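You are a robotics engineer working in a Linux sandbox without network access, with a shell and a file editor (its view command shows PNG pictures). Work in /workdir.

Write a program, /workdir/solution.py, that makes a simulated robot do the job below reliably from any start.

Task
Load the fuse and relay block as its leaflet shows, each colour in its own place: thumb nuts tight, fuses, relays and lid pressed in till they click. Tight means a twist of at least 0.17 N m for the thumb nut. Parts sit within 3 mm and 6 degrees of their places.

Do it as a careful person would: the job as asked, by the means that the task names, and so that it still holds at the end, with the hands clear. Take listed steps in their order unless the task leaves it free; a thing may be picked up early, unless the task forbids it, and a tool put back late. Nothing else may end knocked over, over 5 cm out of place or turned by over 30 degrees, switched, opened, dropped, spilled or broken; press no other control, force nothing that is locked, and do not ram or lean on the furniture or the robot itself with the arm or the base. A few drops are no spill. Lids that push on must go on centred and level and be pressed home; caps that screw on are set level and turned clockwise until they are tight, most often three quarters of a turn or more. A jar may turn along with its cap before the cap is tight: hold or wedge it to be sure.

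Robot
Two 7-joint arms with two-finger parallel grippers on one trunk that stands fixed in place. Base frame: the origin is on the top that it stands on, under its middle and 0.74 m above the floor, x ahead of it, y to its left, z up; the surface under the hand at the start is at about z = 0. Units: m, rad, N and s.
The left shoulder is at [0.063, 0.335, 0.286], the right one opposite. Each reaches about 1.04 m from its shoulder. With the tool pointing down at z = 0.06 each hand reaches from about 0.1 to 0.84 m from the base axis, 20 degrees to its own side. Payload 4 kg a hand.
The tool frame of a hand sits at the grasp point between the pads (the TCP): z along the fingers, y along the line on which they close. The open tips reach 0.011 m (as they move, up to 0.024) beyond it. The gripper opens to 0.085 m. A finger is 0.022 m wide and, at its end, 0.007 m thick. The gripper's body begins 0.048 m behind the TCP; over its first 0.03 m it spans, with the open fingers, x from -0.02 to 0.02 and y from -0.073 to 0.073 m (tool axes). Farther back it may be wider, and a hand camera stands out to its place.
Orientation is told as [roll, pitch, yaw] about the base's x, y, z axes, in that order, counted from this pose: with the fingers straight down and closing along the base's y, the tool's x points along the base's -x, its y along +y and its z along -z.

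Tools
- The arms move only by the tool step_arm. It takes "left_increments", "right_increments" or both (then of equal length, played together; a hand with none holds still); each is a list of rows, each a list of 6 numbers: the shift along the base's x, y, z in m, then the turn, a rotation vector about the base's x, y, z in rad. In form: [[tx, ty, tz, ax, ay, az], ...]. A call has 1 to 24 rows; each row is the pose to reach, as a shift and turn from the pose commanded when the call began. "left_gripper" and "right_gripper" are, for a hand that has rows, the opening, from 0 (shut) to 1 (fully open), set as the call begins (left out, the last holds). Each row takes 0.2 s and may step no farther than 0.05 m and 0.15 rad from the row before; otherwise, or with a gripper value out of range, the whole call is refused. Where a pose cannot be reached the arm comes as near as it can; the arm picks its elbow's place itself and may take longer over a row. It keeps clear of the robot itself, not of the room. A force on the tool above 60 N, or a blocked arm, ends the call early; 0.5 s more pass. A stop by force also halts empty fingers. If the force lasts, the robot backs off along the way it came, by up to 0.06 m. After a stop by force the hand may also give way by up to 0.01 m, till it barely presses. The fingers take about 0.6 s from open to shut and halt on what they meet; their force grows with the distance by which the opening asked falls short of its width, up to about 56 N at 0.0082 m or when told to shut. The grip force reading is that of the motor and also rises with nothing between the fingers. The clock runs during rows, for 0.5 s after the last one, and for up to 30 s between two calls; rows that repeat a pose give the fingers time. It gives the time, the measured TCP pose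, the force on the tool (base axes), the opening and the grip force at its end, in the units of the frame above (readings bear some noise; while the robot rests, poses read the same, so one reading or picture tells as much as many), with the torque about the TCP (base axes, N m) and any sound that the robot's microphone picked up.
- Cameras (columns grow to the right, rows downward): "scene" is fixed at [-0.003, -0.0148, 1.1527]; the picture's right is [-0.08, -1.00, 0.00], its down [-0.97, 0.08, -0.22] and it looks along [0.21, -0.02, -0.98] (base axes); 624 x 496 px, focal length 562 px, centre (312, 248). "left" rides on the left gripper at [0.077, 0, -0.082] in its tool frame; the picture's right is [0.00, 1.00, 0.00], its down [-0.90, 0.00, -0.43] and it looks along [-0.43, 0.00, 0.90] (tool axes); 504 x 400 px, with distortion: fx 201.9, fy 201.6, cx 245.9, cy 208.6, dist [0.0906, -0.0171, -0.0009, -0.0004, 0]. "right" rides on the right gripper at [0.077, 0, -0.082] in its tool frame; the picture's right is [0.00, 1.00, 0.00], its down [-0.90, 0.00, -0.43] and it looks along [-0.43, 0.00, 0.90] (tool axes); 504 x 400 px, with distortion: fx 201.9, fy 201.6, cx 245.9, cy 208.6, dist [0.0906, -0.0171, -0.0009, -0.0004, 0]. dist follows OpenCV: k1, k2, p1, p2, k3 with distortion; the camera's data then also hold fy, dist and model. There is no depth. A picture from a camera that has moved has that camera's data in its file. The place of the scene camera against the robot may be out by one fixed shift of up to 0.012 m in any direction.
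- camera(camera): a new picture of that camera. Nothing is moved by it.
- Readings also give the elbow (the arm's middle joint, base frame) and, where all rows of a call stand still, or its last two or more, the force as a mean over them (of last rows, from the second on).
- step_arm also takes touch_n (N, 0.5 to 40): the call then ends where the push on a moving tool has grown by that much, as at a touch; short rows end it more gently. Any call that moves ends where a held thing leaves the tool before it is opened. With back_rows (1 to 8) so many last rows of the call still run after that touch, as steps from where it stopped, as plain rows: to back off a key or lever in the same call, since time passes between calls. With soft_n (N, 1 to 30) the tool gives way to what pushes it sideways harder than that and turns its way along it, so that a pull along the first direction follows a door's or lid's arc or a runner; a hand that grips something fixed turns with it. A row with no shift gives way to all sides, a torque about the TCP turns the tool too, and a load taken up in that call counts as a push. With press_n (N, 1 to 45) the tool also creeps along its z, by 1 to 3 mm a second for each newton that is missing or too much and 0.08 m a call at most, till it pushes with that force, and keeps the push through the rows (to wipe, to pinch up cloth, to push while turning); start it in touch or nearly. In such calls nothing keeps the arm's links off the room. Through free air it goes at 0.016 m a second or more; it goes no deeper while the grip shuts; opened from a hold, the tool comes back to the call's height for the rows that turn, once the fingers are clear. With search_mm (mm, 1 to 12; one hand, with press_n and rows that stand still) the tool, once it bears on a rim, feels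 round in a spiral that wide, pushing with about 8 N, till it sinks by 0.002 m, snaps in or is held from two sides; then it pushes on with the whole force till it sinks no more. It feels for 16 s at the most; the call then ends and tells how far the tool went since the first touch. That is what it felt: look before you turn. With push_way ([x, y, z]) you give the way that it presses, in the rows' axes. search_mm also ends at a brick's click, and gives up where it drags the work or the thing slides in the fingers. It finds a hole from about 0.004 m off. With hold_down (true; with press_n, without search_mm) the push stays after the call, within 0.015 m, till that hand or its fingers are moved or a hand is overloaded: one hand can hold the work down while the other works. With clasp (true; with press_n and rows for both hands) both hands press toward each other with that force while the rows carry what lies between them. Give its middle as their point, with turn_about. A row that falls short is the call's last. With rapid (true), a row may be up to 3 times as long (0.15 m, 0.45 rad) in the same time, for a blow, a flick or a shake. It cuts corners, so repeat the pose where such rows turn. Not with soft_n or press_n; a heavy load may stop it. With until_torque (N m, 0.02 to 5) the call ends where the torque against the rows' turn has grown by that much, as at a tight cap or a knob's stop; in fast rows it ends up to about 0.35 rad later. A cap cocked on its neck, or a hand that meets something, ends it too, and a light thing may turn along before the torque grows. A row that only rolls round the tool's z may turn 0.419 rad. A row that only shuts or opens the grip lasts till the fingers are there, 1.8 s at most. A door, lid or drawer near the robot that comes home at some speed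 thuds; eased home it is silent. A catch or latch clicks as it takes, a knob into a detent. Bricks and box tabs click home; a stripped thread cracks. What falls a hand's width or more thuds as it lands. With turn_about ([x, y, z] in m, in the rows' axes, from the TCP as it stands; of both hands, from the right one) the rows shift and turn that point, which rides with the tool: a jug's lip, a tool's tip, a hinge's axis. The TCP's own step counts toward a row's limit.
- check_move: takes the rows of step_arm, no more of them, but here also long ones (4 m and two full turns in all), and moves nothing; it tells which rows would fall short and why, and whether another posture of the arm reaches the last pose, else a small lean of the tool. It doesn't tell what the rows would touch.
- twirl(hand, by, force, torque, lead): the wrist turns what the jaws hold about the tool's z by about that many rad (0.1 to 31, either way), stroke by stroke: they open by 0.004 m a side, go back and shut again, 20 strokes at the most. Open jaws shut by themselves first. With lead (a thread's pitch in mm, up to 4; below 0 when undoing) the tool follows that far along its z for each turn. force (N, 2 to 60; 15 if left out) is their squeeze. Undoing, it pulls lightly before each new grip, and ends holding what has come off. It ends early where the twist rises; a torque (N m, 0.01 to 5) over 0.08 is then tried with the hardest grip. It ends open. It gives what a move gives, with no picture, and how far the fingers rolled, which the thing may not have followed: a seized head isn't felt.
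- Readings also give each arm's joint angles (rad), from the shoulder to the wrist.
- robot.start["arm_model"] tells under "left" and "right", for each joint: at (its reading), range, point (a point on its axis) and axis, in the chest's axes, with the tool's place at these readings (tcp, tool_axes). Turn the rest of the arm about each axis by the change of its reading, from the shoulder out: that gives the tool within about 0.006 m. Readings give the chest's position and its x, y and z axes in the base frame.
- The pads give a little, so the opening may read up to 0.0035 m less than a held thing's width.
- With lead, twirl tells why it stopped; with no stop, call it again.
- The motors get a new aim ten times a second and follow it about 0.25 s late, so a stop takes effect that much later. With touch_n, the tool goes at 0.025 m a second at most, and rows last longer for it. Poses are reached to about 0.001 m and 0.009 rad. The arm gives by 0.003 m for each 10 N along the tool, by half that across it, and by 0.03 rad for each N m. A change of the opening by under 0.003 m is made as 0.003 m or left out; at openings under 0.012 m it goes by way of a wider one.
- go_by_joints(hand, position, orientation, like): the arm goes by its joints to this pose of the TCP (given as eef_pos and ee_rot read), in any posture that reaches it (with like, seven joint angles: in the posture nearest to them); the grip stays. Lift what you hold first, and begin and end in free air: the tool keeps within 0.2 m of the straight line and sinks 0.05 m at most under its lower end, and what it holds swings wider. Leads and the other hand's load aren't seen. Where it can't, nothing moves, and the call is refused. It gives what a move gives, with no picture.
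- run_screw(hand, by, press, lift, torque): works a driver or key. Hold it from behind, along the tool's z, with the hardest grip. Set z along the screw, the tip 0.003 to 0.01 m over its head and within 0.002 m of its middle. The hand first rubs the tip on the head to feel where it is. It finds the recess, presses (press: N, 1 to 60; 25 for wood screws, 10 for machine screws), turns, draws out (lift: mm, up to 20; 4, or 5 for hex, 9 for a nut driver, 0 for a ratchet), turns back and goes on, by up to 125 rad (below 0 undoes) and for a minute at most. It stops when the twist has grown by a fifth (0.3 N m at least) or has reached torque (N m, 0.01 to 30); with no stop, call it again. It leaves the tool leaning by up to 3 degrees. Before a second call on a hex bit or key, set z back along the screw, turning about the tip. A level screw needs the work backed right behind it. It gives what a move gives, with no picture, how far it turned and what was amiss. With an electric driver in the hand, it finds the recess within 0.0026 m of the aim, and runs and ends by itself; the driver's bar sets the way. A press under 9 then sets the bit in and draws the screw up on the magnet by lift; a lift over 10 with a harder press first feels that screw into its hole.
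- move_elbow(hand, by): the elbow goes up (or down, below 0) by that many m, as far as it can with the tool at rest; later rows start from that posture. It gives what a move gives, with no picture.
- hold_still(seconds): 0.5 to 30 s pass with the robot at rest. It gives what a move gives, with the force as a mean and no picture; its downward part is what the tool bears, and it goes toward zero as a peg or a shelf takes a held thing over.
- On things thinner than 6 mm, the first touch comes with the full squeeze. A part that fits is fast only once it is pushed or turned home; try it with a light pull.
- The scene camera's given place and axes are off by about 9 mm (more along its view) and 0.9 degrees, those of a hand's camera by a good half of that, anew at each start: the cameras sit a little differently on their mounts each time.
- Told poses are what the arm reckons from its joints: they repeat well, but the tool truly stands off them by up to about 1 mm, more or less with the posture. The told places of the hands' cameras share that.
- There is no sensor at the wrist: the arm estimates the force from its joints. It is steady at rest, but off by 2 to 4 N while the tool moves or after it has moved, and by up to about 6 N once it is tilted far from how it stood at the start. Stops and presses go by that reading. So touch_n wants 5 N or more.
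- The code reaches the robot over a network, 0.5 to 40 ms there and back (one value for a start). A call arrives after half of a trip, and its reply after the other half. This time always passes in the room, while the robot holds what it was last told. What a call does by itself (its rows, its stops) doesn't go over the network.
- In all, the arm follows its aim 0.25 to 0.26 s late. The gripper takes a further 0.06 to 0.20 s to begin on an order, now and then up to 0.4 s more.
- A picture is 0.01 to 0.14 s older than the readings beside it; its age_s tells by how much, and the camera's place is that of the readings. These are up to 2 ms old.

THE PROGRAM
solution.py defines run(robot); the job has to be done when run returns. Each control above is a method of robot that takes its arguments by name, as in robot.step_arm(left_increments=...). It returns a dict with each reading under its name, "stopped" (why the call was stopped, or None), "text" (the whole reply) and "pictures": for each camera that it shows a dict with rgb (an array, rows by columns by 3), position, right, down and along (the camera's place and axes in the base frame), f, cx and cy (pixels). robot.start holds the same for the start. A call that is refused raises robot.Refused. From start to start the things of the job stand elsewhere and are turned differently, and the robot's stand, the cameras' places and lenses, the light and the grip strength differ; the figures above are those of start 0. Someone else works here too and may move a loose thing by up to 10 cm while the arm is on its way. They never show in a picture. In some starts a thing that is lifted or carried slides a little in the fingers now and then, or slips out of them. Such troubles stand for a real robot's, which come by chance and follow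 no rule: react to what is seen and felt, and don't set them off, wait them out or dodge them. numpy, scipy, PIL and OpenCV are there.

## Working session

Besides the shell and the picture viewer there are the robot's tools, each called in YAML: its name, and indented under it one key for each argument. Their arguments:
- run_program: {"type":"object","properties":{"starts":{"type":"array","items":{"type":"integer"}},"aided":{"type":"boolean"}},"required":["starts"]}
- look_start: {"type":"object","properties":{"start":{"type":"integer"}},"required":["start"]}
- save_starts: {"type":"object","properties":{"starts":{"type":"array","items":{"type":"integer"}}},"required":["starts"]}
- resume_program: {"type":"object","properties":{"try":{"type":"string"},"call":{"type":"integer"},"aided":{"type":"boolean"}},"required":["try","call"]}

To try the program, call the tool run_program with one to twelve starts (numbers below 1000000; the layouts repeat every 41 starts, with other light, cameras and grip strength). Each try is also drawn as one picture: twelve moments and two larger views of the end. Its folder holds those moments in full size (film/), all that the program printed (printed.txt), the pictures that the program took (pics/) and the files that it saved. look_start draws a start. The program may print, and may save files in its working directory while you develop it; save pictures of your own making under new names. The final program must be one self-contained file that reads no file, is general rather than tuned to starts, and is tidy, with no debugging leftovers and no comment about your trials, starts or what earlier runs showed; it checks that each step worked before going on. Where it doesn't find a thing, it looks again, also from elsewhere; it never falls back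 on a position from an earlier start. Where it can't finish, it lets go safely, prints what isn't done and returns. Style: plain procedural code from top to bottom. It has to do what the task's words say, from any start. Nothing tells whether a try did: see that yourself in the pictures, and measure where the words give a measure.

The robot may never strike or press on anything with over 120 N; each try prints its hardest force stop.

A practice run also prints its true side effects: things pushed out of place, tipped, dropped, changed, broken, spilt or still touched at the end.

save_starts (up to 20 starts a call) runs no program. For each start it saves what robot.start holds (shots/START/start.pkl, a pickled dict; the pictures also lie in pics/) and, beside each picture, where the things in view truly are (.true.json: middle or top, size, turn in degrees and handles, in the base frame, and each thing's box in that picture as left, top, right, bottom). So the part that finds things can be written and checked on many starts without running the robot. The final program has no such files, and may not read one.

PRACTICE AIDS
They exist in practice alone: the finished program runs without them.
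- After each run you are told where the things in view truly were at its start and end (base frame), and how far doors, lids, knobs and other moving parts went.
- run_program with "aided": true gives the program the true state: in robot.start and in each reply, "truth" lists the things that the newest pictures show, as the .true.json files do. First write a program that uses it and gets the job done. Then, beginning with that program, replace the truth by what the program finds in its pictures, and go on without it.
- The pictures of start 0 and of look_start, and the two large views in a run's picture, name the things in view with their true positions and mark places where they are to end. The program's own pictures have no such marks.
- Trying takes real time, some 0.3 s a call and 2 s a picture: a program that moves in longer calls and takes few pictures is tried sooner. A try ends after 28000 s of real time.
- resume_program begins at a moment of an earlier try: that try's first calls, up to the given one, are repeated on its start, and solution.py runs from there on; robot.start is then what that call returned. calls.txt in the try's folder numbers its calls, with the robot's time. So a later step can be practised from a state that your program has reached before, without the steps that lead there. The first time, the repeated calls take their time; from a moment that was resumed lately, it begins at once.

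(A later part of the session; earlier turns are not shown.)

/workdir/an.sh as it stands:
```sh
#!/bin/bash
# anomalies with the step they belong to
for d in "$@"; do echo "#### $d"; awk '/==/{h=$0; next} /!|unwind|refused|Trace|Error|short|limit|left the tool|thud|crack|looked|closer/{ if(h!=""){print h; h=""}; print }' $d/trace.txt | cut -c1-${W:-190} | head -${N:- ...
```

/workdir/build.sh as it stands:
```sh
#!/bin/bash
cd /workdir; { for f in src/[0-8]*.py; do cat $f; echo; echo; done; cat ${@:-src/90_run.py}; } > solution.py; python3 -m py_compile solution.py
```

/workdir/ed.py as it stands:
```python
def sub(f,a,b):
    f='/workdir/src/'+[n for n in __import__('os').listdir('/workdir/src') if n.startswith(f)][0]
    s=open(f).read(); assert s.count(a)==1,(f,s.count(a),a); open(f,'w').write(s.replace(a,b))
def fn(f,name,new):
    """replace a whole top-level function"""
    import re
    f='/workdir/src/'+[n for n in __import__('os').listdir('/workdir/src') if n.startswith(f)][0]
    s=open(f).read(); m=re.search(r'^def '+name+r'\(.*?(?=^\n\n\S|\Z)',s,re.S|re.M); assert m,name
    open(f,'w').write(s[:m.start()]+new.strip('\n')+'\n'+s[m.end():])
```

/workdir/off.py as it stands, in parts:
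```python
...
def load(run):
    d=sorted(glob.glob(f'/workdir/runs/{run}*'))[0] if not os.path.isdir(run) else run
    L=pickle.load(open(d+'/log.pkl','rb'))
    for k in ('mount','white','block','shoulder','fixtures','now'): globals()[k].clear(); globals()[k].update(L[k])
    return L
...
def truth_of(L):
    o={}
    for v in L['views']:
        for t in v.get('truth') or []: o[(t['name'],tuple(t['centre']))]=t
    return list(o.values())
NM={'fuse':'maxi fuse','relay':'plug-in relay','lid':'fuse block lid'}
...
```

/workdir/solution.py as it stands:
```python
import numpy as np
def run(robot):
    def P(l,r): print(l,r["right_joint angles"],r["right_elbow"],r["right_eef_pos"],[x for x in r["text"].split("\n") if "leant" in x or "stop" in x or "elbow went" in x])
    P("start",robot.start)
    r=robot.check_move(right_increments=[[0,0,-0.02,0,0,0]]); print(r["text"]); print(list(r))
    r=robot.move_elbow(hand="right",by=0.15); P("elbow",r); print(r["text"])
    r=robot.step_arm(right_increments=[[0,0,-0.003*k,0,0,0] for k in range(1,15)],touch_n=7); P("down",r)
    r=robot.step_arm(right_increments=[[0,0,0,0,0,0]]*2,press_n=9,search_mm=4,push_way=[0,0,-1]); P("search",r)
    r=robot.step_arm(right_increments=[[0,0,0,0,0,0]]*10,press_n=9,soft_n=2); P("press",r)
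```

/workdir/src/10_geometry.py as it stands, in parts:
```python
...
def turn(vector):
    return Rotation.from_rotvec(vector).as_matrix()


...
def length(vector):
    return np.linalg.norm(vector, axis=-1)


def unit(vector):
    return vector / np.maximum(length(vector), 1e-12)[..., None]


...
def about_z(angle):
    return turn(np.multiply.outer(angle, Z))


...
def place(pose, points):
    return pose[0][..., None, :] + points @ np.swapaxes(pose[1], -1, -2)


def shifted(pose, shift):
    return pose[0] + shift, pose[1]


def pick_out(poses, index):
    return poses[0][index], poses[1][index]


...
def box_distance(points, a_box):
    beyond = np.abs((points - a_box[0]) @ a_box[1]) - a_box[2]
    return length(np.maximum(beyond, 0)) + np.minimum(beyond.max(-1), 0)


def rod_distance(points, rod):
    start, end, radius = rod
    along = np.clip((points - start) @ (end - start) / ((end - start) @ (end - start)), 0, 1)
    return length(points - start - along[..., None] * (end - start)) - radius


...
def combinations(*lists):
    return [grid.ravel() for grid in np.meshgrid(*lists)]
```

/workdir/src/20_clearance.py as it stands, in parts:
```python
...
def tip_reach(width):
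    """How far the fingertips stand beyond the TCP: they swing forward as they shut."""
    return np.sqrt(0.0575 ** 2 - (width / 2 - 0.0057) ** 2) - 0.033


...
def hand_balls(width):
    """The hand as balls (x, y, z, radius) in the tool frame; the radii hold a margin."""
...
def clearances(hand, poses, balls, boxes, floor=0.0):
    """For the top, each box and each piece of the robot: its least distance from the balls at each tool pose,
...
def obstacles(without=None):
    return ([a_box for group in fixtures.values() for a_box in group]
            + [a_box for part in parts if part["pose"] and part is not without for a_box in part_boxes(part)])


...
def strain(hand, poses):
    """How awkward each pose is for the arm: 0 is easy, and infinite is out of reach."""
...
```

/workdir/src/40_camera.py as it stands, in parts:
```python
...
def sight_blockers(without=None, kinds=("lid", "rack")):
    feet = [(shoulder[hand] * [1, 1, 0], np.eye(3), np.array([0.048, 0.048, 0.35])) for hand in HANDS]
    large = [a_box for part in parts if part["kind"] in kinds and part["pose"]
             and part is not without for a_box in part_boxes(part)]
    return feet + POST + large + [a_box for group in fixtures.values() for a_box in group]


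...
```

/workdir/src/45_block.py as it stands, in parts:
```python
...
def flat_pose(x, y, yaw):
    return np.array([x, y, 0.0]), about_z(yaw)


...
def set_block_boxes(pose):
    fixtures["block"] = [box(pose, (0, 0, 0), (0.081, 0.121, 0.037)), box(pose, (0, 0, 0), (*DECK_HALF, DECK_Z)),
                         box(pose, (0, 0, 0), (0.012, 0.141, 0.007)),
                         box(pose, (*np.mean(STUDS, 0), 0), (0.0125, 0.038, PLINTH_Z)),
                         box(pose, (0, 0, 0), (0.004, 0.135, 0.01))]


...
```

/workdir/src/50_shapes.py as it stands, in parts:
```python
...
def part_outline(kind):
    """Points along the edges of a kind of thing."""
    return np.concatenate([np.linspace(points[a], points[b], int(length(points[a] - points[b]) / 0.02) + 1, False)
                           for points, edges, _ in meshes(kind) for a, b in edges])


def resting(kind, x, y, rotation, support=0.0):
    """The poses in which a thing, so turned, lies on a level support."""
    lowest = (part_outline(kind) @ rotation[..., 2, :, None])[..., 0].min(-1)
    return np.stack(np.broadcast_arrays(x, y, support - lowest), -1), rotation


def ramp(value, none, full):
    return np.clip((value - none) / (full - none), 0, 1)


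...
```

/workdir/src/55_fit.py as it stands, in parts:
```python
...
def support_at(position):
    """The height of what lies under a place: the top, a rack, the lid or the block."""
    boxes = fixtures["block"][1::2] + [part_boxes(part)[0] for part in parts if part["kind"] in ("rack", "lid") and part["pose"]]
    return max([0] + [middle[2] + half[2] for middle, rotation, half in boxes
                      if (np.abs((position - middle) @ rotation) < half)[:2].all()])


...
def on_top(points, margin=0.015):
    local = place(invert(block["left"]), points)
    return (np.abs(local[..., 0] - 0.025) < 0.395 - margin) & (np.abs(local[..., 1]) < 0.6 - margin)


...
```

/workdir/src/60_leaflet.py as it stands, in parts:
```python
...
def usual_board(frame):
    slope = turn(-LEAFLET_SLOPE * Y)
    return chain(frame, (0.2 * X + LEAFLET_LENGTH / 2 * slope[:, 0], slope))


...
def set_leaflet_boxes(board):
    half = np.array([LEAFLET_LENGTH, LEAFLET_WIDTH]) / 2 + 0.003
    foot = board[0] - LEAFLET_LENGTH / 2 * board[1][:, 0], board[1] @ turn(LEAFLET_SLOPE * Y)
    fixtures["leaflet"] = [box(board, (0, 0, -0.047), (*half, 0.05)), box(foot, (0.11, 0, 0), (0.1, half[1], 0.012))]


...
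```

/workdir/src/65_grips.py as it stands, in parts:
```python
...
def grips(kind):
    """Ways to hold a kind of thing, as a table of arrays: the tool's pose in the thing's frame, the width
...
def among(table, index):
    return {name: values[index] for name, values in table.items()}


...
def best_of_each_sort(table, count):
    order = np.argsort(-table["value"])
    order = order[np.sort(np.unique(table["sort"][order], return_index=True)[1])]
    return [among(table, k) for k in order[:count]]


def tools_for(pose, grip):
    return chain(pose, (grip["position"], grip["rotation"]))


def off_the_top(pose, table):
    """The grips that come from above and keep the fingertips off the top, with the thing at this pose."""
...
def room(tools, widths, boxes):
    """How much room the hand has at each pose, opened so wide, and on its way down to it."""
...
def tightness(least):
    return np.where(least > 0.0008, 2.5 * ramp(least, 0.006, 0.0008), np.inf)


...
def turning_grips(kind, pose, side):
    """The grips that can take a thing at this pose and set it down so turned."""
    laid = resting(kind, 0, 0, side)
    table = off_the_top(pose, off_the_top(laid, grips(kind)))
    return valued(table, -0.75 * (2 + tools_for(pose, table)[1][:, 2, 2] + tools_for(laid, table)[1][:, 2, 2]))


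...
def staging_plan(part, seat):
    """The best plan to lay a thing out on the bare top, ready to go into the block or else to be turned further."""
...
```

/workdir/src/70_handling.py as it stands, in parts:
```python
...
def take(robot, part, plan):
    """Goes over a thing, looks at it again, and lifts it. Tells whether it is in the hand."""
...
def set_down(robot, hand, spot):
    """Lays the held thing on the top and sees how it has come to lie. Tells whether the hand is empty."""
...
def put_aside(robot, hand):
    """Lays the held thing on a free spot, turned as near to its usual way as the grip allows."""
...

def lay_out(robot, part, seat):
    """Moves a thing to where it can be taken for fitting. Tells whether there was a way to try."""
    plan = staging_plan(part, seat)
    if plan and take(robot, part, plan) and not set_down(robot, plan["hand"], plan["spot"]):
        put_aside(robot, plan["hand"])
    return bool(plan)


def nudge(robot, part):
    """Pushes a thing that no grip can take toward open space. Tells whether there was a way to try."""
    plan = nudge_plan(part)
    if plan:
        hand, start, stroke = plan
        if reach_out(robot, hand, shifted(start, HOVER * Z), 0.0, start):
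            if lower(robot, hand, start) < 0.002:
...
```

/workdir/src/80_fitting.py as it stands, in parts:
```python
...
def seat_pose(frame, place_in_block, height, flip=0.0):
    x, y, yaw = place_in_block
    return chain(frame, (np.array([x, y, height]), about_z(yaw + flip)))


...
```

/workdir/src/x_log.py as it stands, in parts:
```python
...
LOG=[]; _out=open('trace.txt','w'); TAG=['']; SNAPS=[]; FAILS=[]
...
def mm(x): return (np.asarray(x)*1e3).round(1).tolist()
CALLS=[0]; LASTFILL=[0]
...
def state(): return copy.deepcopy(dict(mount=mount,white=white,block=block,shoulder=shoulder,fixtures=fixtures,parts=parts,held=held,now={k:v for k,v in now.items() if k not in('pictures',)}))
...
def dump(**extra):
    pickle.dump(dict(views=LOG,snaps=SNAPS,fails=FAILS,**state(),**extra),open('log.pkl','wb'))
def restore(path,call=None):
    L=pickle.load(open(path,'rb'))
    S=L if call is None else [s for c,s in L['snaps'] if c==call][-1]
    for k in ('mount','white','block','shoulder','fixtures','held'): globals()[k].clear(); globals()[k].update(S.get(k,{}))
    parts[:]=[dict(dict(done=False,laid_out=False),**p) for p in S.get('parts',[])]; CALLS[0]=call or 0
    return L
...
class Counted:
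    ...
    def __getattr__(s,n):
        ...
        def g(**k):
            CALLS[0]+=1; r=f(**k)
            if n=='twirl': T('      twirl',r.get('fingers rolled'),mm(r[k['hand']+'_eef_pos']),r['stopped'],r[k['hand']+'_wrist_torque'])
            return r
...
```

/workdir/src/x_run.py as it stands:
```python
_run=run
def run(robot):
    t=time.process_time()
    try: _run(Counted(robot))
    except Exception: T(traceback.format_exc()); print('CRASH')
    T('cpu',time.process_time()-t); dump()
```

```bash
cd /workdir; cat > p2.py <<'E'
from ed import *
fn('65','nudge_plan','''
def slides(part):
    """The ways in which a thing can slide along what it lies on: headings, distances, and costs by the room at the end."""
    middle, outline = part["pose"][0], place(part["pose"], part_outline(part["kind"]))
    heading, far = combinations(np.radians(np.arange(0, 360, 15)), [0.02, 0.035, 0.06, 0.1])
    strokes = far[:, None] * (about_z(heading) @ X)
    path = outline + np.multiply.outer(np.linspace(0, 1, 9), strokes)[:, :, None]
    space = np.min([box_distance(path, a_box).min(-1) for a_box in obstacles(part) + sight_blockers(part)], 0)
    free = (space.min(0) > min(space[0, 0], 0) - 0.0015) & on_top(middle + strokes, 0.06)
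    return heading[free], far[free], (3 * ramp(space[-1], 0.03, 0) + 8 * np.maximum(far, 0.06 - far))[free]


def nudge_plan(part):
    """The best way to push or rake a thing toward open space with the shut fingertips: hand, tool pose and stroke."""
    middle, outline, boxes = part["pose"][0], place(part["pose"], part_outline(part["kind"])), obstacles(part)
    headings, distances, costs = slides(part)
    slide, yaw, lean, rake, height = combinations(np.arange(len(costs)), np.arange(4) * np.pi / 2, [-0.35, 0, 0.35],
                                                  [-0.35, 0, 0.35, 0.7], support_at(middle) + np.array([0.0025, 0.012]))
    if not len(slide):
        return None
    way, slant = about_z(headings[slide]) @ X, np.outer(lean, X) + np.outer(rake, Y)
    rotation = about_z(headings[slide]) @ turn(slant) @ about_z(yaw) @ TOOL_DOWN
    height = height + np.abs(rotation[:, 2, :2]) @ [0.011, 0.0075]
    over = outline[:, 2:] - height
    behind = np.where(over > 0.003, (middle - outline) @ way.T + over * np.tan(np.maximum(rake, 0)), 0).max(0)
    tips = middle * [1, 1, 0] - (behind[:, None] + 0.014) * way + np.outer(height, Z)
    tools, strokes = (tips - tip_reach(0) * rotation[:, :, 2], rotation), (distances[slide, None] + 0.004) * way
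    strains = np.array([np.maximum(strain(hand, tools), strain(hand, shifted(tools, strokes))) for hand in HANDS])
    cost = np.where(behind > 0.003, costs[slide] + length(slant) + 40 * height + strains.min(0), np.inf)
    tight = np.zeros(len(cost))
    for share in np.linspace(0, 1, 5):
        left = np.isfinite(cost + tight)
        tight[left] = np.maximum(tight[left], tightness(room(shifted(pick_out(tools, left), share * strokes[left]), 0.0, boxes)))
    k = np.argmin(cost + tight)
    return (HANDS[strains[:, k].argmin()], pick_out(tools, k), strokes[k]) if np.isfinite(cost + tight)[k] else None
''')
E
python3 p2.py; cat > w.py <<'E'
# synthetic worlds from truth + traces
exec(open('off.py').read())
import json,re
KN={'maxi fuse':'fuse','plug-in relay':'relay','thumb nut':'thumb nut','main fuse':'main fuse'}
def world(bx,by,racks,lid,things):
    L=load('runs/033_start14'); parts.clear(); fixtures.clear(); setbacks.clear()
    for h in HANDS: block[h]=flat_pose(bx,by,0)
    set_block_boxes(block['left']); set_leaflet_boxes(usual_board(block['left'])); fixtures["wall"] = [box(block['left'], (0.57, 0, 0), (0.1, 1, 1))]
    def add(kind,col,pose): parts.append(dict(kind=kind,colour=col,pose=pose,tries=0,dropped=False,laid_out=False,done=False)); return parts[-1]
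    for r in racks: add('rack','wood',resting('rack',*r,np.eye(3)))
    if lid: add('lid','grey',resting('lid',*lid[:2],about_z(lid[2])))
    return [add(k,'red',resting(k,x,y,about_z(np.radians(yaw))@SIDES[k][0])) for k,x,y,yaw in things]
def desc(part,p):
    if not p: return 'NONE'
    T=tools_for(part['pose'],p); return '%s v%.1f w%.0f gap%.0f tilt%.0f'%(p['hand'][0],p['value'],p['width']*1e3,p['gap']*1e3,np.degrees(np.arccos(np.clip(-T[1][2,2],-1,1))))
def ndesc(r): return r and (r[0],(r[1][0]*1e3).round(),r[1][1][:,2],r[1][1][:,0],(r[2]*1e3).round())
E
cat > t45.py <<'E'
exec(open('w.py').read())
for th in [(.138,-.287,y) for y in (-144,36,-54,126)]+[(.274,-.3744,137),(.2755,-.3642,92),(.27,-.44,121)]:
    p,=world(.2246,-.1396,[(.1949,-.4395),(.3456,-.4407)],None,[('fuse',*th)])
    seat=seat_pose(block['left'],(-.005,.045,np.pi/2),.046)
    t=time.time(); s=staging_plan(p,seat); t1=time.time(); r=nudge_plan(p)
    print(th,desc(p,s),ndesc(r),'%.1f %.1f'%(t1-t,time.time()-t1))
E
python3 t45.py; python3 - <<'E'
import json
d=json.load(open('/workdir/shots/30/pics/000_scene.true.json')); print(d.keys()); print(d['things'][6])
E
```

```text
(0.138, -0.287, -144) NONE None 1.5 0.1
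(0.138, -0.287, 36) l v-1.6 w29 gap8 tilt30 ('left', array([ 155., -317.,   28.]), array([-0.33, -0.09, -0.94]), array([ 0.26, -0.97,  0.  ]), array([-6., 23.,  0.])) 0.5 0.1
(0.138, -0.287, -54) NONE ('left', array([ 166., -303.,   28.]), array([-0.3 ,  0.17, -0.94]), array([ 0.5 ,  0.87, -0.  ]), array([-21.,  12.,   0.])) 1.2 0.1
(0.138, -0.287, 126) r v-3.5 w29 gap3 tilt45 ('left', array([ 155., -319.,   28.]), array([-0.33, -0.09, -0.94]), array([ 0.26, -0.97,  0.  ]), array([-6., 23.,  0.])) 0.7 0.1
(0.274, -0.3744, 137) NONE ('left', array([ 274., -404.,   28.]), array([-0.  , -0.34, -0.94]), array([ 1., -0.,  0.]), array([ 0., 64.,  0.])) 1.1 0.1
(0.2755, -0.3642, 92) r v-1.5 w34 gap8 tilt15 ('left', array([ 276., -389.,   28.]), array([-0.  , -0.34, -0.94]), array([ 1., -0.,  0.]), array([ 0., 64.,  0.])) 0.6 0.1
(0.27, -0.44, 121) NONE ('right', array([ 270., -484.,   28.]), array([ 0.  ,  0.34, -0.94]), array([ 1., -0., -0.]), array([ 0., 39.,  0.])) 1.3 0.1
dict_keys(['time_s', 'things'])
{'name': 'maxi fuse', 'centre': [0.138, -0.287, 0.005], 'size': [0.009, 0.029, 0.034], 'yaw': -144.0, 'tilt': 90, 'foot_top_z': [0.0, 0.009], 'box': [353, 253, 370, 269]}
```

```bash
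cd /workdir; python3 - <<'E'
exec(open('off.py').read())
L=load('runs/026_start12'); T=truth_of(L)
for p in L['parts']:
    if p['pose'] and p['kind'] in PLUGS and not p['done']:
        c=[t for t in T if t['name']==NM[p['kind']] and length(p['pose'][0]-t['centre'])<.005]
        if c:
            r=p['pose'][1]@ON_ITS_FACE.T; print(p['kind'],round(np.degrees(np.arctan2(r[1,0],r[0,0]))),c[0]['yaw'])
E
python3 - <<'E'
import cv2,glob
ims=[]
import json
for n in ('scene','right','left'):
    im=cv2.imread(f'/workdir/shots/30/pics/000_{n}.png'); d=json.load(open(f'/workdir/shots/30/pics/000_{n}.true.json'))
    t=[t for t in d['things'] if t['centre'][:2]==[0.138,-0.287]][0]; b=t.get('box')
    if b: 
        cx,cy=(b[0]+b[2])//2,(b[1]+b[3])//2; ims.append(cv2.resize(cv2.getRectSubPix(im,(110,110),(cx,cy)),(440,440),interpolation=cv2.INTER_CUBIC))
import numpy as np; cv2.imwrite('/workdir/v/a.png',np.hstack(ims))
E
```

```text
fuse 29 29.0
fuse 52 -127.0
fuse -175 -176.0
fuse 1 2.0
fuse 38 36.0
fuse 12 10.0
fuse 9 -126.0
fuse 148 -32.0
relay 31 -59.0
relay 35 -54.0
relay 128 38.0
relay -175 98.0
relay -74 -170.0
relay -147 121.0
```

View /workdir/v/a.png

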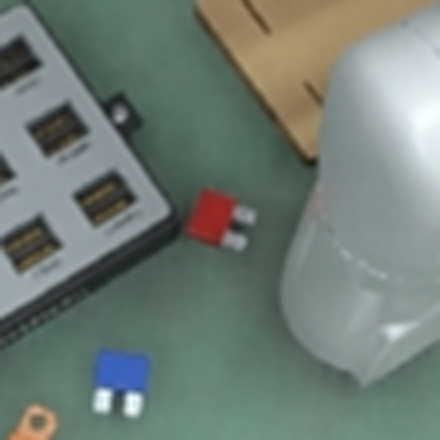

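```bash
cd /workdir; cat > t46.py <<'E'
exec(open('w.py').read())
p,=world(.2246,-.1396,[(.1949,-.4395),(.3456,-.4407)],None,[('fuse',.1375,-.2872,-144)])
print(shoulder)
T=off_the_top(p['pose'],grips('fuse')); tools=tools_for(p['pose'],T); boxes=obstacles(p)
for hand in HANDS:
    s=strain(hand,tools); ok=np.isfinite(s); print(hand,ok.sum(),len(ok))
    t=among(T,ok); tl=pick_out(tools,ok); r=room(tl,t['width']+.006,boxes)
    for k in np.unique(t['sort']):
        i=np.flatnonzero(t['sort']==k); j=i[r[i].argmax()]
        c=clearances(None,pick_out(tl,[j]),hand_balls(t['width'][j]+.006),boxes,-.006)[:,0]
        if r[j]>-.008: print('  ',k,t['width'][j],'z',tl[1][j][:,2],'x',tl[1][j][:,0],'room %.1f'%(r[j]*1e3),'val %.1f strain %.1f'%(t['value'][j],s[ok][j]),[(int(i),round(c[i]*1e3,1)) for i in np.argsort(c)[:3]])
print(len(boxes)); h,f,c=slides(p); print(np.degrees(h).round(),f,c)
E
python3 t46.py
```

```text
{'left': array([0.06, 0.33, 0.29]), 'right': array([ 0.06, -0.33,  0.29])}
left 356 586
   8 0.029 z [-0.4  -0.29 -0.87] x [ 0.7   0.51 -0.5 ] room -5.6 val 0.4 strain 0.0 [(1, np.float64(-5.6)), (0, np.float64(-5.3)), (18, np.float64(8.1))]
   10 0.029 z [-0.21 -0.15 -0.97] x [ 0.78  0.57 -0.26] room -3.1 val 0.7 strain 0.3 [(1, np.float64(-3.1)), (15, np.float64(-2.8)), (0, np.float64(1.4))]
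right 50 586
   116 0.034 z [-0.51  0.7  -0.5 ] x [-0.29  0.4   0.87] room -5.2 val -1.5 strain 0.4 [(8, np.float64(-5.2)), (13, np.float64(1.2)), (0, np.float64(2.5))]
10
[  0.  15. 120. 135. 240. 255. 270. 285. 300. 315. 330. 345.   0. 120. 135. 255. 270. 285. 300. 315. 330. 345.   0. 120. 135. 315. 330. 345. 120. 135. 345.] [0.02 0.02 0.02 0.02 0.02 0.02 0.02 0.02 0.02 0.02 0.02 0.02 0.04 0.04 0.04 0.04 0.04 0.04 0.04 0.04 0.04 0.04 0.06 0.06 0.06 0.06 0.06 0.06 0.1  0.1  0.1 ] [2.83 3.32 3.09 3.1  3.32 2.96 2.44 1.92 1.44 1.42 1.83 2.31 2.79 3.15 3.28 3.28 2.4  2.4  2.05 1.49 1.04 1.89 3.35 2.1  1.73 3.46 2.22 2.29 0.8  0.8  2.69]
```

```bash
cd /workdir; cat > p3.py <<'E'
from ed import *
fn('65','nudge_plan','''
def nudge_plan(part):
    """The best way to push or rake a thing toward open space with the shut fingertips: hand, tool pose and stroke."""
    middle, outline, boxes = part["pose"][0], place(part["pose"], part_outline(part["kind"])), obstacles(part)
    headings, distances, costs = slides(part)
    if not len(costs):
        return None
    slide, yaw, lean, rake, height = combinations(np.arange(len(costs)), np.arange(4) * np.pi / 2, np.arange(-2, 3) * 0.3,
                                                  np.arange(-3, 4) * 0.3, support_at(middle) + np.array([0.0025, 0.012]))
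    way, slant = about_z(headings[slide]) @ X, np.outer(lean, X) + np.outer(rake, Y)
    rotation = about_z(headings[slide]) @ turn(slant) @ about_z(yaw) @ TOOL_DOWN
    drop = np.abs(rotation[:, 2, :2]) @ [0.011, 0.0075]
    over = outline[:, 2:] - height
    behind = np.where(over > 0.003, (middle - outline) @ way.T + over * np.tan(np.maximum(rake, 0)), 0).max(0)
    tips = middle * [1, 1, 0] - (behind[:, None] + 0.014) * way + np.outer(height + drop, Z)
    tools, strokes = (tips - tip_reach(0) * rotation[:, :, 2], rotation), (distances[slide, None] + 0.004) * way
    strains = np.array([np.maximum(strain(hand, tools), strain(hand, shifted(tools, strokes))) for hand in HANDS])
    cost = np.where(behind > 0.003, costs[slide] + length(slant) + 40 * (height + drop) + strains.min(0), np.inf)
    best, least = None, np.inf
    for some in np.array_split(np.argsort(cost), len(cost) // 200):
        if cost[some[0]] < least:
            total = cost[some] + tightness(np.min([room(shifted(pick_out(tools, some), share * strokes[some]), 0.0, boxes)
                                                   for share in np.linspace(0, 1, 5)], 0))
            if total.min() < least:
                best, least = some[total.argmin()], total.min()
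    return None if best is None else (HANDS[strains[:, best].argmin()], pick_out(tools, best), strokes[best])
''')
E
python3 p3.py; python3 t45.py
```

```text
(0.138, -0.287, -144) NONE ('left', array([ 170., -309.,   30.]), array([-0.41,  0.  , -0.91]), array([ 0.64,  0.71, -0.29]), array([-17.,  17.,   0.])) 1.6 0.7
(0.138, -0.287, 36) l v-1.6 w29 gap8 tilt30 ('left', array([ 169., -308.,   30.]), array([-0.41,  0.  , -0.91]), array([ 0.64,  0.71, -0.29]), array([-17.,  17.,   0.])) 0.6 0.6
(0.138, -0.287, -54) NONE ('right', array([ 167., -306.,   29.]), array([-0.59,  0.2 , -0.78]), array([ 0.62,  0.74, -0.28]), array([-17.,  17.,   0.])) 1.3 0.6
(0.138, -0.287, 126) r v-3.5 w29 gap3 tilt45 ('left', array([ 171., -310.,   30.]), array([-0.41,  0.  , -0.91]), array([ 0.64,  0.71, -0.29]), array([-17.,  17.,   0.])) 0.7 0.7
(0.274, -0.3744, 137) NONE ('left', array([ 274., -405.,   29.]), array([-0.  , -0.3 , -0.96]), array([-0.  , -0.96,  0.3 ]), array([ 0., 64.,  0.])) 1.2 0.2
(0.2755, -0.3642, 92) r v-1.5 w34 gap8 tilt15 ('left', array([ 276., -391.,   29.]), array([-0.  , -0.3 , -0.96]), array([-0.  , -0.96,  0.3 ]), array([ 0., 64.,  0.])) 0.7 0.2
(0.27, -0.44, 121) NONE ('right', array([ 270., -483.,   28.]), array([ 0.  ,  0.3 , -0.96]), array([ 1., -0., -0.]), array([ 0., 39.,  0.])) 1.3 0.1
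```

```bash
cd /workdir; cat > t47.py <<'E'
exec(open('w.py').read())
def sim(p,verbose=False):
    seat=seat_pose(block['left'],(-.005,.045,np.pi/2),.046); out=[]; setbacks.clear()
    for n in range(1,8):
        s=staging_plan(p,seat); awkward=not s or s['gap']<.008 or (s['endwise'] and p['kind']=='fuse')
        if s and (not awkward or n%3==0): out.append(desc(p,s)); return True,out
        r=nudge_plan(p)
        if not r:
            out.append(desc(p,s)); return bool(s),out
        p['pose']=shifted(p['pose'],r[2]-unit(r[2])*.005); setbacks.append(r[:2]); out.append('n'+r[0][0]+str((p['pose'][0][:2]*1e3).round()))
    return False,out
if __name__=='__main__':
  for th in [(.138,-.287,y) for y in (-144,36,-54,126)]+[(.274,-.3744,137),(.2755,-.3642,92),(.27,-.44,121)]:
    p,=world(.2246,-.1396,[(.1949,-.4395),(.3456,-.4407)],None,[('fuse',*th)])
    print(th,*sim(p))
E
python3 t47.py; grep -h "wood rack\|grey lid" runs/02[1-5]*/trace.txt runs/034*/trace.txt | grep -v "==\|!" | awk '{print $3,$4,$5,$6}' | paste - - - | sort -u | head -50
```

```text
(0.138, -0.287, -144) True ['nl[ 125. -274.]', 'l v-0.6 w29 gap8 tilt15']
(0.138, -0.287, 36) True ['l v-1.5 w29 gap8 tilt30']
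(0.138, -0.287, -54) False ['nr[ 125. -274.]', 'nr[ 115. -257.]', 'nr[ 120. -275.]', 'nr[ 115. -257.]', 'nr[ 120. -275.]', 'nr[ 115. -257.]', 'nl[ 125. -274.]']
(0.138, -0.287, 126) True ['nl[ 125. -274.]', 'nr[ 108. -244.]', 'nl[  92. -187.]', 'nl[  83. -154.]', 'nr[  83. -173.]', 'l v-1.6 w34 gap8 tilt15']
(0.274, -0.3744, 137) True ['nl[ 274. -315.]', 'l v1.8 w29 gap8 tilt0']
(0.2755, -0.3642, 92) True ['nl[ 276. -305.]', 'l v2.0 w29 gap8 tilt0']
(0.27, -0.44, 121) True ['nr[ 270. -406.]', 'nr[ 270. -307.]', 'l v1.9 w29 gap8 tilt0']
looked for grey lid	looked for grey lid	wood rack [298.5, -240.9,
wood rack [294.6, -140.2,	wood rack [445.7, -139.2,	grey lid [404.3, 444.6,
wood rack [294.6, -141.9,	wood rack [443.7, -140.5,	grey lid [408.8, 430.1,
wood rack [294.8, -141.8,	wood rack [444.6, -141.6,	grey lid [389.5, 518.6,
wood rack [295.1, -139.4,	wood rack [445.8, -138.7,	grey lid [-67.7, 218.4,
wood rack [295.7, -438.2,	wood rack [445.4, -437.2,	grey lid [419.5, 158.5,
wood rack [295.8, -140.2,	wood rack [446.1, -139.0,	grey lid [386.8, 559.4,
wood rack [296.1, -340.1,	wood rack [445.6, -339.3,	grey lid [393.8, 315.3,
wood rack [296.7, -290.4,	wood rack [446.1, -290.2,	grey lid [445.0, 419.1,
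wood rack [296.7, -339.2,	wood rack [446.0, -339.1,	grey lid [406.9, 260.7,
wood rack [297.3, -239.7,	wood rack [446.2, -240.1,	grey lid [362.2, 449.6,
wood rack [297.4, -241.1,	wood rack [445.8, -240.7,	grey lid [399.8, 492.2,
wood rack [297.6, -136.3,	wood rack [444.4, -139.2,	grey lid [415.8, 466.5,
wood rack [298.8, -288.5,	wood rack [445.0, -287.3,	grey lid [360.3, 384.4,
wood rack [299.2, -339.6,	wood rack [447.0, -340.5,	grey lid [419.5, 329.1,
wood rack [300.3, -240.4,	wood rack [445.0, -240.9,	grey lid [421.1, 439.0,
wood rack [345.6, -440.7,	grey lid [367.2, 242.4,	wood rack [296.6, -439.6,
wood rack [443.9, -139.3,	grey lid [445.4, 526.5,	wood rack [295.6, -440.5,
wood rack [444.4, -238.4,	grey lid [420.9, 388.6,	
wood rack [444.5, -341.6,	grey lid [493.8, 355.8,	wood rack [296.1, -239.0,
wood rack [444.7, -139.0,	wood rack [293.9, -141.5,	grey lid [356.9, 494.8,
wood rack [444.7, -438.3,	grey lid [488.8, 228.7,	wood rack [295.2, -339.9,
wood rack [445.0, -241.0,	grey lid [414.1, 387.6,	wood rack [194.9, -439.5,
wood rack [445.4, -139.6,	wood rack [295.3, -141.2,	grey lid [372.9, 425.9,
wood rack [445.5, -140.1,	grey lid [504.3, 581.4,	wood rack [298.2, -341.4,
wood rack [445.6, -139.8,	wood rack [302.2, -127.8,	grey lid [452.1, 592.6,
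wood rack [446.2, -240.9,	grey lid [383.0, 403.2,	wood rack [293.9, -140.4,
wood rack [446.2, -341.2,	grey lid [493.3, 378.7,	wood rack [296.7, -241.8,
wood rack [446.2, -441.1,	grey lid [324.0, 223.2,	wood rack [295.1, -140.1,
wood rack [447.0, -140.0,	wood rack [297.9, -140.5,	grey lid [382.8, 504.2,
```

```bash
cd /workdir; cat > p4.py <<'E'
from ed import *
fn('65','slides','''
def slides(part):
    """The ways in which a thing can slide along what it lies on: headings, distances, and costs by how well
    it could be taken at the end."""
    kind, pose, boxes = part["kind"], part["pose"], obstacles(part)
    heading, far = combinations(np.radians(np.arange(0, 360, 15)), [0.02, 0.035, 0.06, 0.1, 0.14])
    strokes = far[:, None] * (about_z(heading) @ X)
    path = place(pose, part_outline(kind)) + np.multiply.outer(np.linspace(0, 1, 12), strokes)[:, :, None]
    space = np.min([box_distance(path, a_box).min(-1) for a_box in boxes + sight_blockers(part)], 0)
    free = (space.min(0) > min(space[0, 0], 0) - 0.0015) & on_top(pose[0] + strokes, 0.06)
    ease, table = 25 * far - 6, turning_grips(kind, pose, pose[1])
    for grip in best_of_each_sort(among(table, ~table["endwise"]), 16):
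        tools = tools_for((pose[0] + strokes, np.repeat([pose[1]], len(far), 0)), grip)
        ease = np.maximum(ease, grip["value"] - tightness(room(tools, grip["width"] + 0.016, boxes))
                          - np.min([strain(hand, tools) for hand in HANDS], 0))
    cost = 2 * ramp(space[-1], 0.03, 0) + 8 * np.maximum(far, 0.06 - far) - ease + RANDOM.uniform(0, 0.5, len(far))
    return heading[free], far[free], cost[free]
''')
E
python3 p4.py; time python3 t47.py; grep -c . runs/034*/trace.txt; grep -h "wood rack" runs/034_start71/trace.txt runs/034_start68/trace.txt runs/023_start20/trace.txt | head; grep -h "push from" -B1 runs/034_start68/trace.txt | head -3
```

```text
(0.138, -0.287, -144) True ['nr[ 128. -271.]', 'l v0.1 w29 gap8 tilt15']
(0.138, -0.287, 36) True ['l v-1.6 w29 gap8 tilt30']
(0.138, -0.287, -54) True ['nr[ 154. -296.]', 'r v-0.8 w29 gap8 tilt45']
(0.138, -0.287, 126) True ['nr[ 171. -296.]', 'l v-0.1 w29 gap8 tilt15']
(0.274, -0.3744, 137) True ['nl[ 274. -315.]', 'l v1.8 w29 gap8 tilt0']
(0.2755, -0.3642, 92) True ['nl[ 276. -305.]', 'l v2.0 w29 gap8 tilt0']
(0.27, -0.44, 121) True ['nr[ 270. -579.]', 'r v2.0 w29 gap8 tilt0']
runs/034_start62/trace.txt:1
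runs/034_start63/trace.txt:380
runs/034_start64/trace.txt:587
runs/034_start65/trace.txt:229
runs/034_start66/trace.txt:214
runs/034_start67/trace.txt:218
runs/034_start68/trace.txt:299
runs/034_start70/trace.txt:217
runs/034_start71/trace.txt:353
runs/034_start72/trace.txt:214
runs/034_start73/trace.txt:228
runs/034_start74/trace.txt:227
[195 c125]    wood rack [194.9, -439.5, 9.0] up[0.0, 0.0, 1.0] None
[195 c125]    wood rack [345.6, -440.7, 9.0] up[0.0, 0.0, 1.0] None
[181 c117]    wood rack [298.2, -341.4, 9.0] up[0.0, 0.0, 1.0] None
[181 c117]    wood rack [446.2, -341.2, 9.0] up[0.0, 0.0, 1.0] None
[186 c124]    wood rack [445.4, -139.6, 9.0] up[0.0, 0.0, 1.0] None
[186 c124]    wood rack [295.3, -141.2, 9.0] up[0.0, 0.0, 1.0] None
[769 c245]       step p [319.1, 61.2, 88.3] F [-0.1, -0.3, 1.5] w 0.0 | stopped in row 10 (right hand): TOUCH
[774 c247]     push from 6.1 to -0.7 F [-0.1, -3.9, 25.2] drift [0.4, -0.4] 0.011
--
real	0m16.458s
user	0m16.552s
sys	0m0.395s
```

```bash
cd /workdir; cat > p5.py <<'E'
from ed import *
fn('70','lay_out','''
def lay_out(robot, part, seat):
    """Moves a thing to where it can be taken for fitting; where the grip would be awkward, it is first
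    pushed clear. Tells whether there was a way to try."""
    plan = staging_plan(part, seat)
    if not plan:
        return False
    awkward = plan["gap"] < 0.008 or (plan["endwise"] and part["kind"] == "fuse") or part["tries"] > 6
    if awkward and part["tries"] % 3 and support_at(part["pose"][0]) < DECK_Z and nudge(robot, part):
        return True
    if take(robot, part, plan) and not set_down(robot, plan["hand"], plan["spot"]):
        put_aside(robot, plan["hand"])
    return True
''')
E
cat > t48.py <<'E'
exec(open('t47.py').read().split("if __name__")[0])
rng=np.random.default_rng(int(sys.argv[1])); n=0
while n<int(sys.argv[2]):
    bx,by=rng.choice([.225,.275,.325]),rng.choice([-.14,-.09,-.04,.06,.16]); kind=rng.choice(['fuse','fuse','relay','thumb nut','main fuse'])
    x,y=rng.uniform(0,.6),by+rng.uniform(-.5,.5); yaw=rng.uniform(-180,180)
    p,=world(bx,by,[(bx-.03,by-.3),(bx+.12,by-.3)],None,[(kind,x,y,yaw)])
    o=place(p['pose'],part_outline(kind)); d=min(box_distance(o,b).min() for b in obstacles(p)+sight_blockers(p))
    if not 0<d<.015 or not on_top(p['pose'][0]): continue
    n+=1; ok,out=sim(p)
    if not ok or len(out)>2: print('OK ' if ok else 'BAD',kind,(bx,by),'at %.0f %.0f yaw %.0f'%(x*1e3,y*1e3,yaw),out,flush=True)
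print('done',n)
E
(python3 t48.py 1 120 > v/t48a.txt 2>&1 &); (python3 t48.py 2 120 > v/t48b.txt 2>&1 &); N=30 W=200 ./an.sh runs/034_start70; grep -n "main fuse" runs/034_start70/trace.txt | head; sed -n 1,45p runs/034_start70/trace.txt | cut -c1-160
```

```text
#### runs/034_start70
[17 c5]     unwind left [1.7, -0.3, 2.34, 1.52, 0.21, 1.41, -0.17] [-0.81, 0.23, -0.01, 1.45, 0.0, 1.46, -0.0]
[143 c98]     unwind left [-1.58, 0.5, -1.25, 1.47, 0.47, 1.51, -0.46] [-0.84, 0.24, -0.04, 1.44, 0.01, 1.46, -0.01]
[211 c130] == orange main fuse [52.4, 51.5]
[293 c185]   looked for orange main fuse None None None
[367 c237]   looked for orange main fuse None None None
[476 c306]   closer [193.3, 241.7, 7.0] up[0.0, 0.0, 1.0] true-bel [-0.3, 0.3, 0.0] tilt 0 yaw 178.0
[476 c306]   looked for orange main fuse [193.3, 241.7, 7.0] up[0.0, 0.0, 1.0] None true-bel [-0.3, 0.3, 0.0] tilt 0 yaw 178.0
[496 c320] == red thumb nut [52.4, 77.0]
[508 c330]   closer [265.2, 195.6, 12.5] up[0.0, 0.0, 1.0] true-bel [-176.2, -91.6, 0.5] tilt 0 yaw -1.0
[1264 c531] == yellow fuse [-5.0, 17.0]
[1280 c537]   !lost yellow fuse [110.6, 34.1, 4.5] False
[1280 c537]   !take failed
[1371 c605]   looked for yellow fuse None None None
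[1530 c692] == green fuse [-51.0, 73.0]
[1542 c697]     unwind right [-0.12, 0.31, 0.95, 1.52, -0.25, 1.44, 0.28] [-0.82, 0.24, -0.02, 1.44, 0.0, 1.46, 0.0]
[1555 c708]   closer [267.8, -85.8, 4.5] up[1.0, 0.0, 0.0] true-bel [0.2, -0.2, 0.5] tilt 90 yaw -132.0
[1638 c753] == yellow fuse [-51.0, 45.0]
[1677 c782]     unwind left [-1.54, 0.44, -1.13, 1.48, 0.41, 1.47, -0.4] [-0.83, 0.24, -0.04, 1.44, 0.01, 1.46, -0.0]
[1721 c817]     unwind right [-0.14, 0.3, 0.91, 1.52, -0.24, 1.43, 0.26] [-0.82, 0.24, -0.03, 1.44, 0.01, 1.46, -0.01]
[1742 c829]   closer [110.5, 33.9, 4.5] up[1.0, 0.0, 0.0] true-bel [1.5, 0.1, 0.5] tilt 90 yaw 110.0
[1742 c829]   looked for yellow fuse [110.5, 33.9, 4.5] up[1.0, 0.0, 0.0] None true-bel [1.5, 0.1, 0.5] tilt 90 yaw 110.0
7:[211 c130]    orange main fuse None None
24:[211 c130] == orange main fuse [52.4, 51.5]
25:[293 c185]   looked for orange main fuse None None None
26:[367 c237]   looked for orange main fuse None None None
28:[476 c306]   looked for orange main fuse [193.3, 241.7, 7.0] up[0.0, 0.0, 1.0] None true-bel [-0.3, 0.3, 0.0] tilt 0 yaw 178.0
[17 c5]     unwind left [1.7, -0.3, 2.34, 1.52, 0.21, 1.41, -0.17] [-0.81, 0.23, -0.01, 1.45, 0.0, 1.46, -0.0]
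[143 c98]     unwind left [-1.58, 0.5, -1.25, 1.47, 0.47, 1.51, -0.46] [-0.84, 0.24, -0.04, 1.44, 0.01, 1.46, -0.01]
[211 c130] ['green', 'blue', 'red', 'yellow', 'red', 'green', 'yellow', 'blue', 'black', 'purple', 'purple', 'teal', 'teal', 'black']
[211 c130]    wood rack [296.7, -241.8, 9.0] up[0.0, 0.0, 1.0] None
[211 c130]    wood rack [445.0, -241.0, 9.0] up[0.0, 0.0, 1.0] None
[211 c130]    grey lid [414.1, 387.6, 36.0] up[0.0, 0.0, 1.0] None
[211 c130]    orange main fuse None None
[211 c130]    red thumb nut [88.1, 103.8, 12.5] up[0.0, 0.0, 1.0] None
[211 c130]    red thumb nut [266.4, 195.4, 12.5] up[0.0, 0.0, 1.0] None
[211 c130]    red fuse [47.2, -135.9, 4.5] up[1.0, 0.0, 0.0] None
[211 c130]    yellow fuse [449.9, -49.1, 4.5] up[1.0, 0.0, 0.0] None
[211 c130]    green fuse [194.7, -31.2, 4.5] up[1.0, 0.0, 0.0] None
[211 c130]    blue fuse [193.8, 102.3, 4.5] up[1.0, 0.0, 0.0] None
[211 c130]    red fuse [553.7, -235.5, 4.5] up[1.0, 0.0, 0.0] None
[211 c130]    yellow fuse [110.6, 34.1, 4.5] up[1.0, 0.0, 0.0] None
[211 c130]    green fuse [266.9, -86.8, 4.5] up[1.0, 0.0, 0.0] None
[211 c130]    blue fuse [172.1, -103.4, 4.5] up[1.0, 0.0, 0.0] None
[211 c130]    black relay [429.5, 35.0, 11.0] up[1.0, 0.0, 0.0] None
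[211 c130]    purple relay [206.7, -396.8, 11.0] up[1.0, 0.0, 0.0] None
[211 c130]    teal relay [380.7, -100.8, 11.0] up[1.0, 0.0, 0.0] None
[211 c130]    black relay [445.8, -113.9, 11.0] up[1.0, 0.0, 0.0] None
[211 c130]    purple relay [391.6, -445.5, 11.0] up[1.0, 0.0, 0.0] None
[211 c130]    teal relay [528.9, -374.2, 11.0] up[1.0, 0.0, 0.0] None
[211 c130] == orange main fuse [52.4, 51.5]
[293 c185]   looked for orange main fuse None None None
[367 c237]   looked for orange main fuse None None None
[476 c306]   closer [193.3, 241.7, 7.0] up[0.0, 0.0, 1.0] true-bel [-0.3, 0.3, 0.0] tilt 0 yaw 178.0
[476 c306]   looked for orange main fuse [193.3, 241.7, 7.0] up[0.0, 0.0, 1.0] None true-bel [-0.3, 0.3, 0.0] tilt 0 yaw 178.0
[476 c306]   take right direct [193.3, 241.7, 7.0] up[0.0, 0.0, 1.0] v2.5 w19 gap8 tilt0
[478 c309]     refit [0.3, 0.0, 0.0] 0.8deg fill 0.80 true-bel [-0.7, 0.3, 0.0] tilt 0 yaw 178.0
[489 c316]     held: seen [0, 0, 0] 0mrad true-bel [0.7, -1.9, 0.2] tilt 1 yaw -90.0
[494 c318]     in [-0.3, 1.4, 0.5]
[496 c320] == red thumb nut [52.4, 77.0]
[508 c330]   closer [265.2, 195.6, 12.5] up[0.0, 0.0, 1.0] true-bel [-176.2, -91.6, 0.5] tilt 0 yaw -1.0
[508 c330]   take right direct [265.2, 195.6, 12.5] up[0.0, 0.0, 1.0] v0.5 w25 gap8 tilt0
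[513 c333]     refit [0.1, -0.5, 0.0] 0.0deg fill 0.68 true-bel [-176.3, -91.0, 0.5] tilt 0 yaw -1.0
[522 c340]     held: seen [0, 0, 0] 0mrad true-bel [-288.3, -32.2, -100.9] tilt 0 yaw -1.0
[529 c343]     in [-0.2, 0.7, 1.2]
[529 c345]       twirl 12.008 [376.6, 136.9, 97.0] None [0.31, -0.17, -0.06]
[577 c347]       twirl 12.008 [376.4, 136.9, 96.1] None [0.18, -0.32, 0.13]
[635 c349]       twirl 12.008 [376.7, 137.2, 94.8] None [0.27, 0.0, -0.01]
[684 c351]       twirl 6.754 [377.3, 136.9, 96.1] the twist at the wrist rose to the torque asked for [0.36, -0.29, 0.02]
[733 c353]       twirl 0.017 [376.1, 136.8, 97.0] the twist at the wrist rose to the torque asked for [0.33, -0.05, 0.12]
[744 c353]     tight True p [376.1, 136.8, 97.0] F [-0.1, -1.2, 0.2] w 35.6 | fingers rolled: 0.017 strokes: 2 stopped: the twist at the wrist rose to the torqu
[746 c355] == red thumb nut [52.4, 26.0]
```

```bash
cd /workdir; python3 p5.py; cat > p6.py <<'E'
from ed import *
sub('x_log','''    pickle.dump(dict(views=LOG,snaps=SNAPS,fails=FAILS,**state(),**extra),open('log.pkl','wb'))''','''    pickle.dump(dict(snaps=SNAPS,fails=FAILS,**state(),**extra),open('log.pkl','wb'))
    for k in range(0,len(LOG),50): pickle.dump(LOG[k:k+50],open('views%03d.pkl'%(k//50),'wb'))''')
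sub('x_log','''            if n=='twirl':''','''            if 'leant' in r['text']: T('  !LEANT',n,[l for l in r['text'].split('\\n') if 'leant' in l],r.get('left_elbow'),r.get('right_elbow'))
            for h in HANDS:
                if h+'_elbow' in r and n!='camera' and (k.get('hand')==h or h+'_increments' in k):
                    d=rod_distance(np.array(r[h+'_elbow']),MAST)
                    if d<.11 or n=='move_elbow': T('  !elbow',n,h,mm(d),np.round(r[h+'_joint angles'],2),mm(r[h+'_eef_pos']))
            if n=='twirl':''')
s=open('off.py').read().replace("""    for k in ('mount','white'""","""    if 'views' not in L: L['views']=sum([pickle.load(open(f,'rb')) for f in sorted(glob.glob(d+'/views*.pkl'))],[])
    for k in ('mount','white'""",1); open('off.py','w').write(s)
E
python3 p6.py; cat > src/x_stock.py <<'E'
def fit_one(robot,*a): SNAPS.append((CALLS[0],state())); return False
E
sleep 400; cat v/t48a.txt v/t48b.txt | cut -c1-250
```

```text
BAD main fuse (np.float64(0.225), np.float64(-0.04)) at 124 22 yaw 100 ['nr[124.   3.]', 'NONE']
OK  fuse (np.float64(0.225), np.float64(-0.04)) at 9 62 yaw -99 ['nr[-48.  77.]', 'nr[ 72. 146.]', 'r v-1.3 w34 gap8 tilt15']
OK  fuse (np.float64(0.225), np.float64(-0.14)) at 119 -210 yaw -85 ['nl[ 119. -111.]', 'nl[ 119. -145.]', 'l v-1.1 w34 gap8 tilt0']
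done 120
BAD main fuse (np.float64(0.225), np.float64(-0.04)) at 121 7 yaw -79 ['NONE']
BAD main fuse (np.float64(0.325), np.float64(-0.09)) at 485 -287 yaw 6 ['NONE']
done 120
```

```bash
cd /workdir; ./build.sh src/90_run.py src/x_log.py src/x_stock.py src/x_run.py
```

```text
(no output)
```

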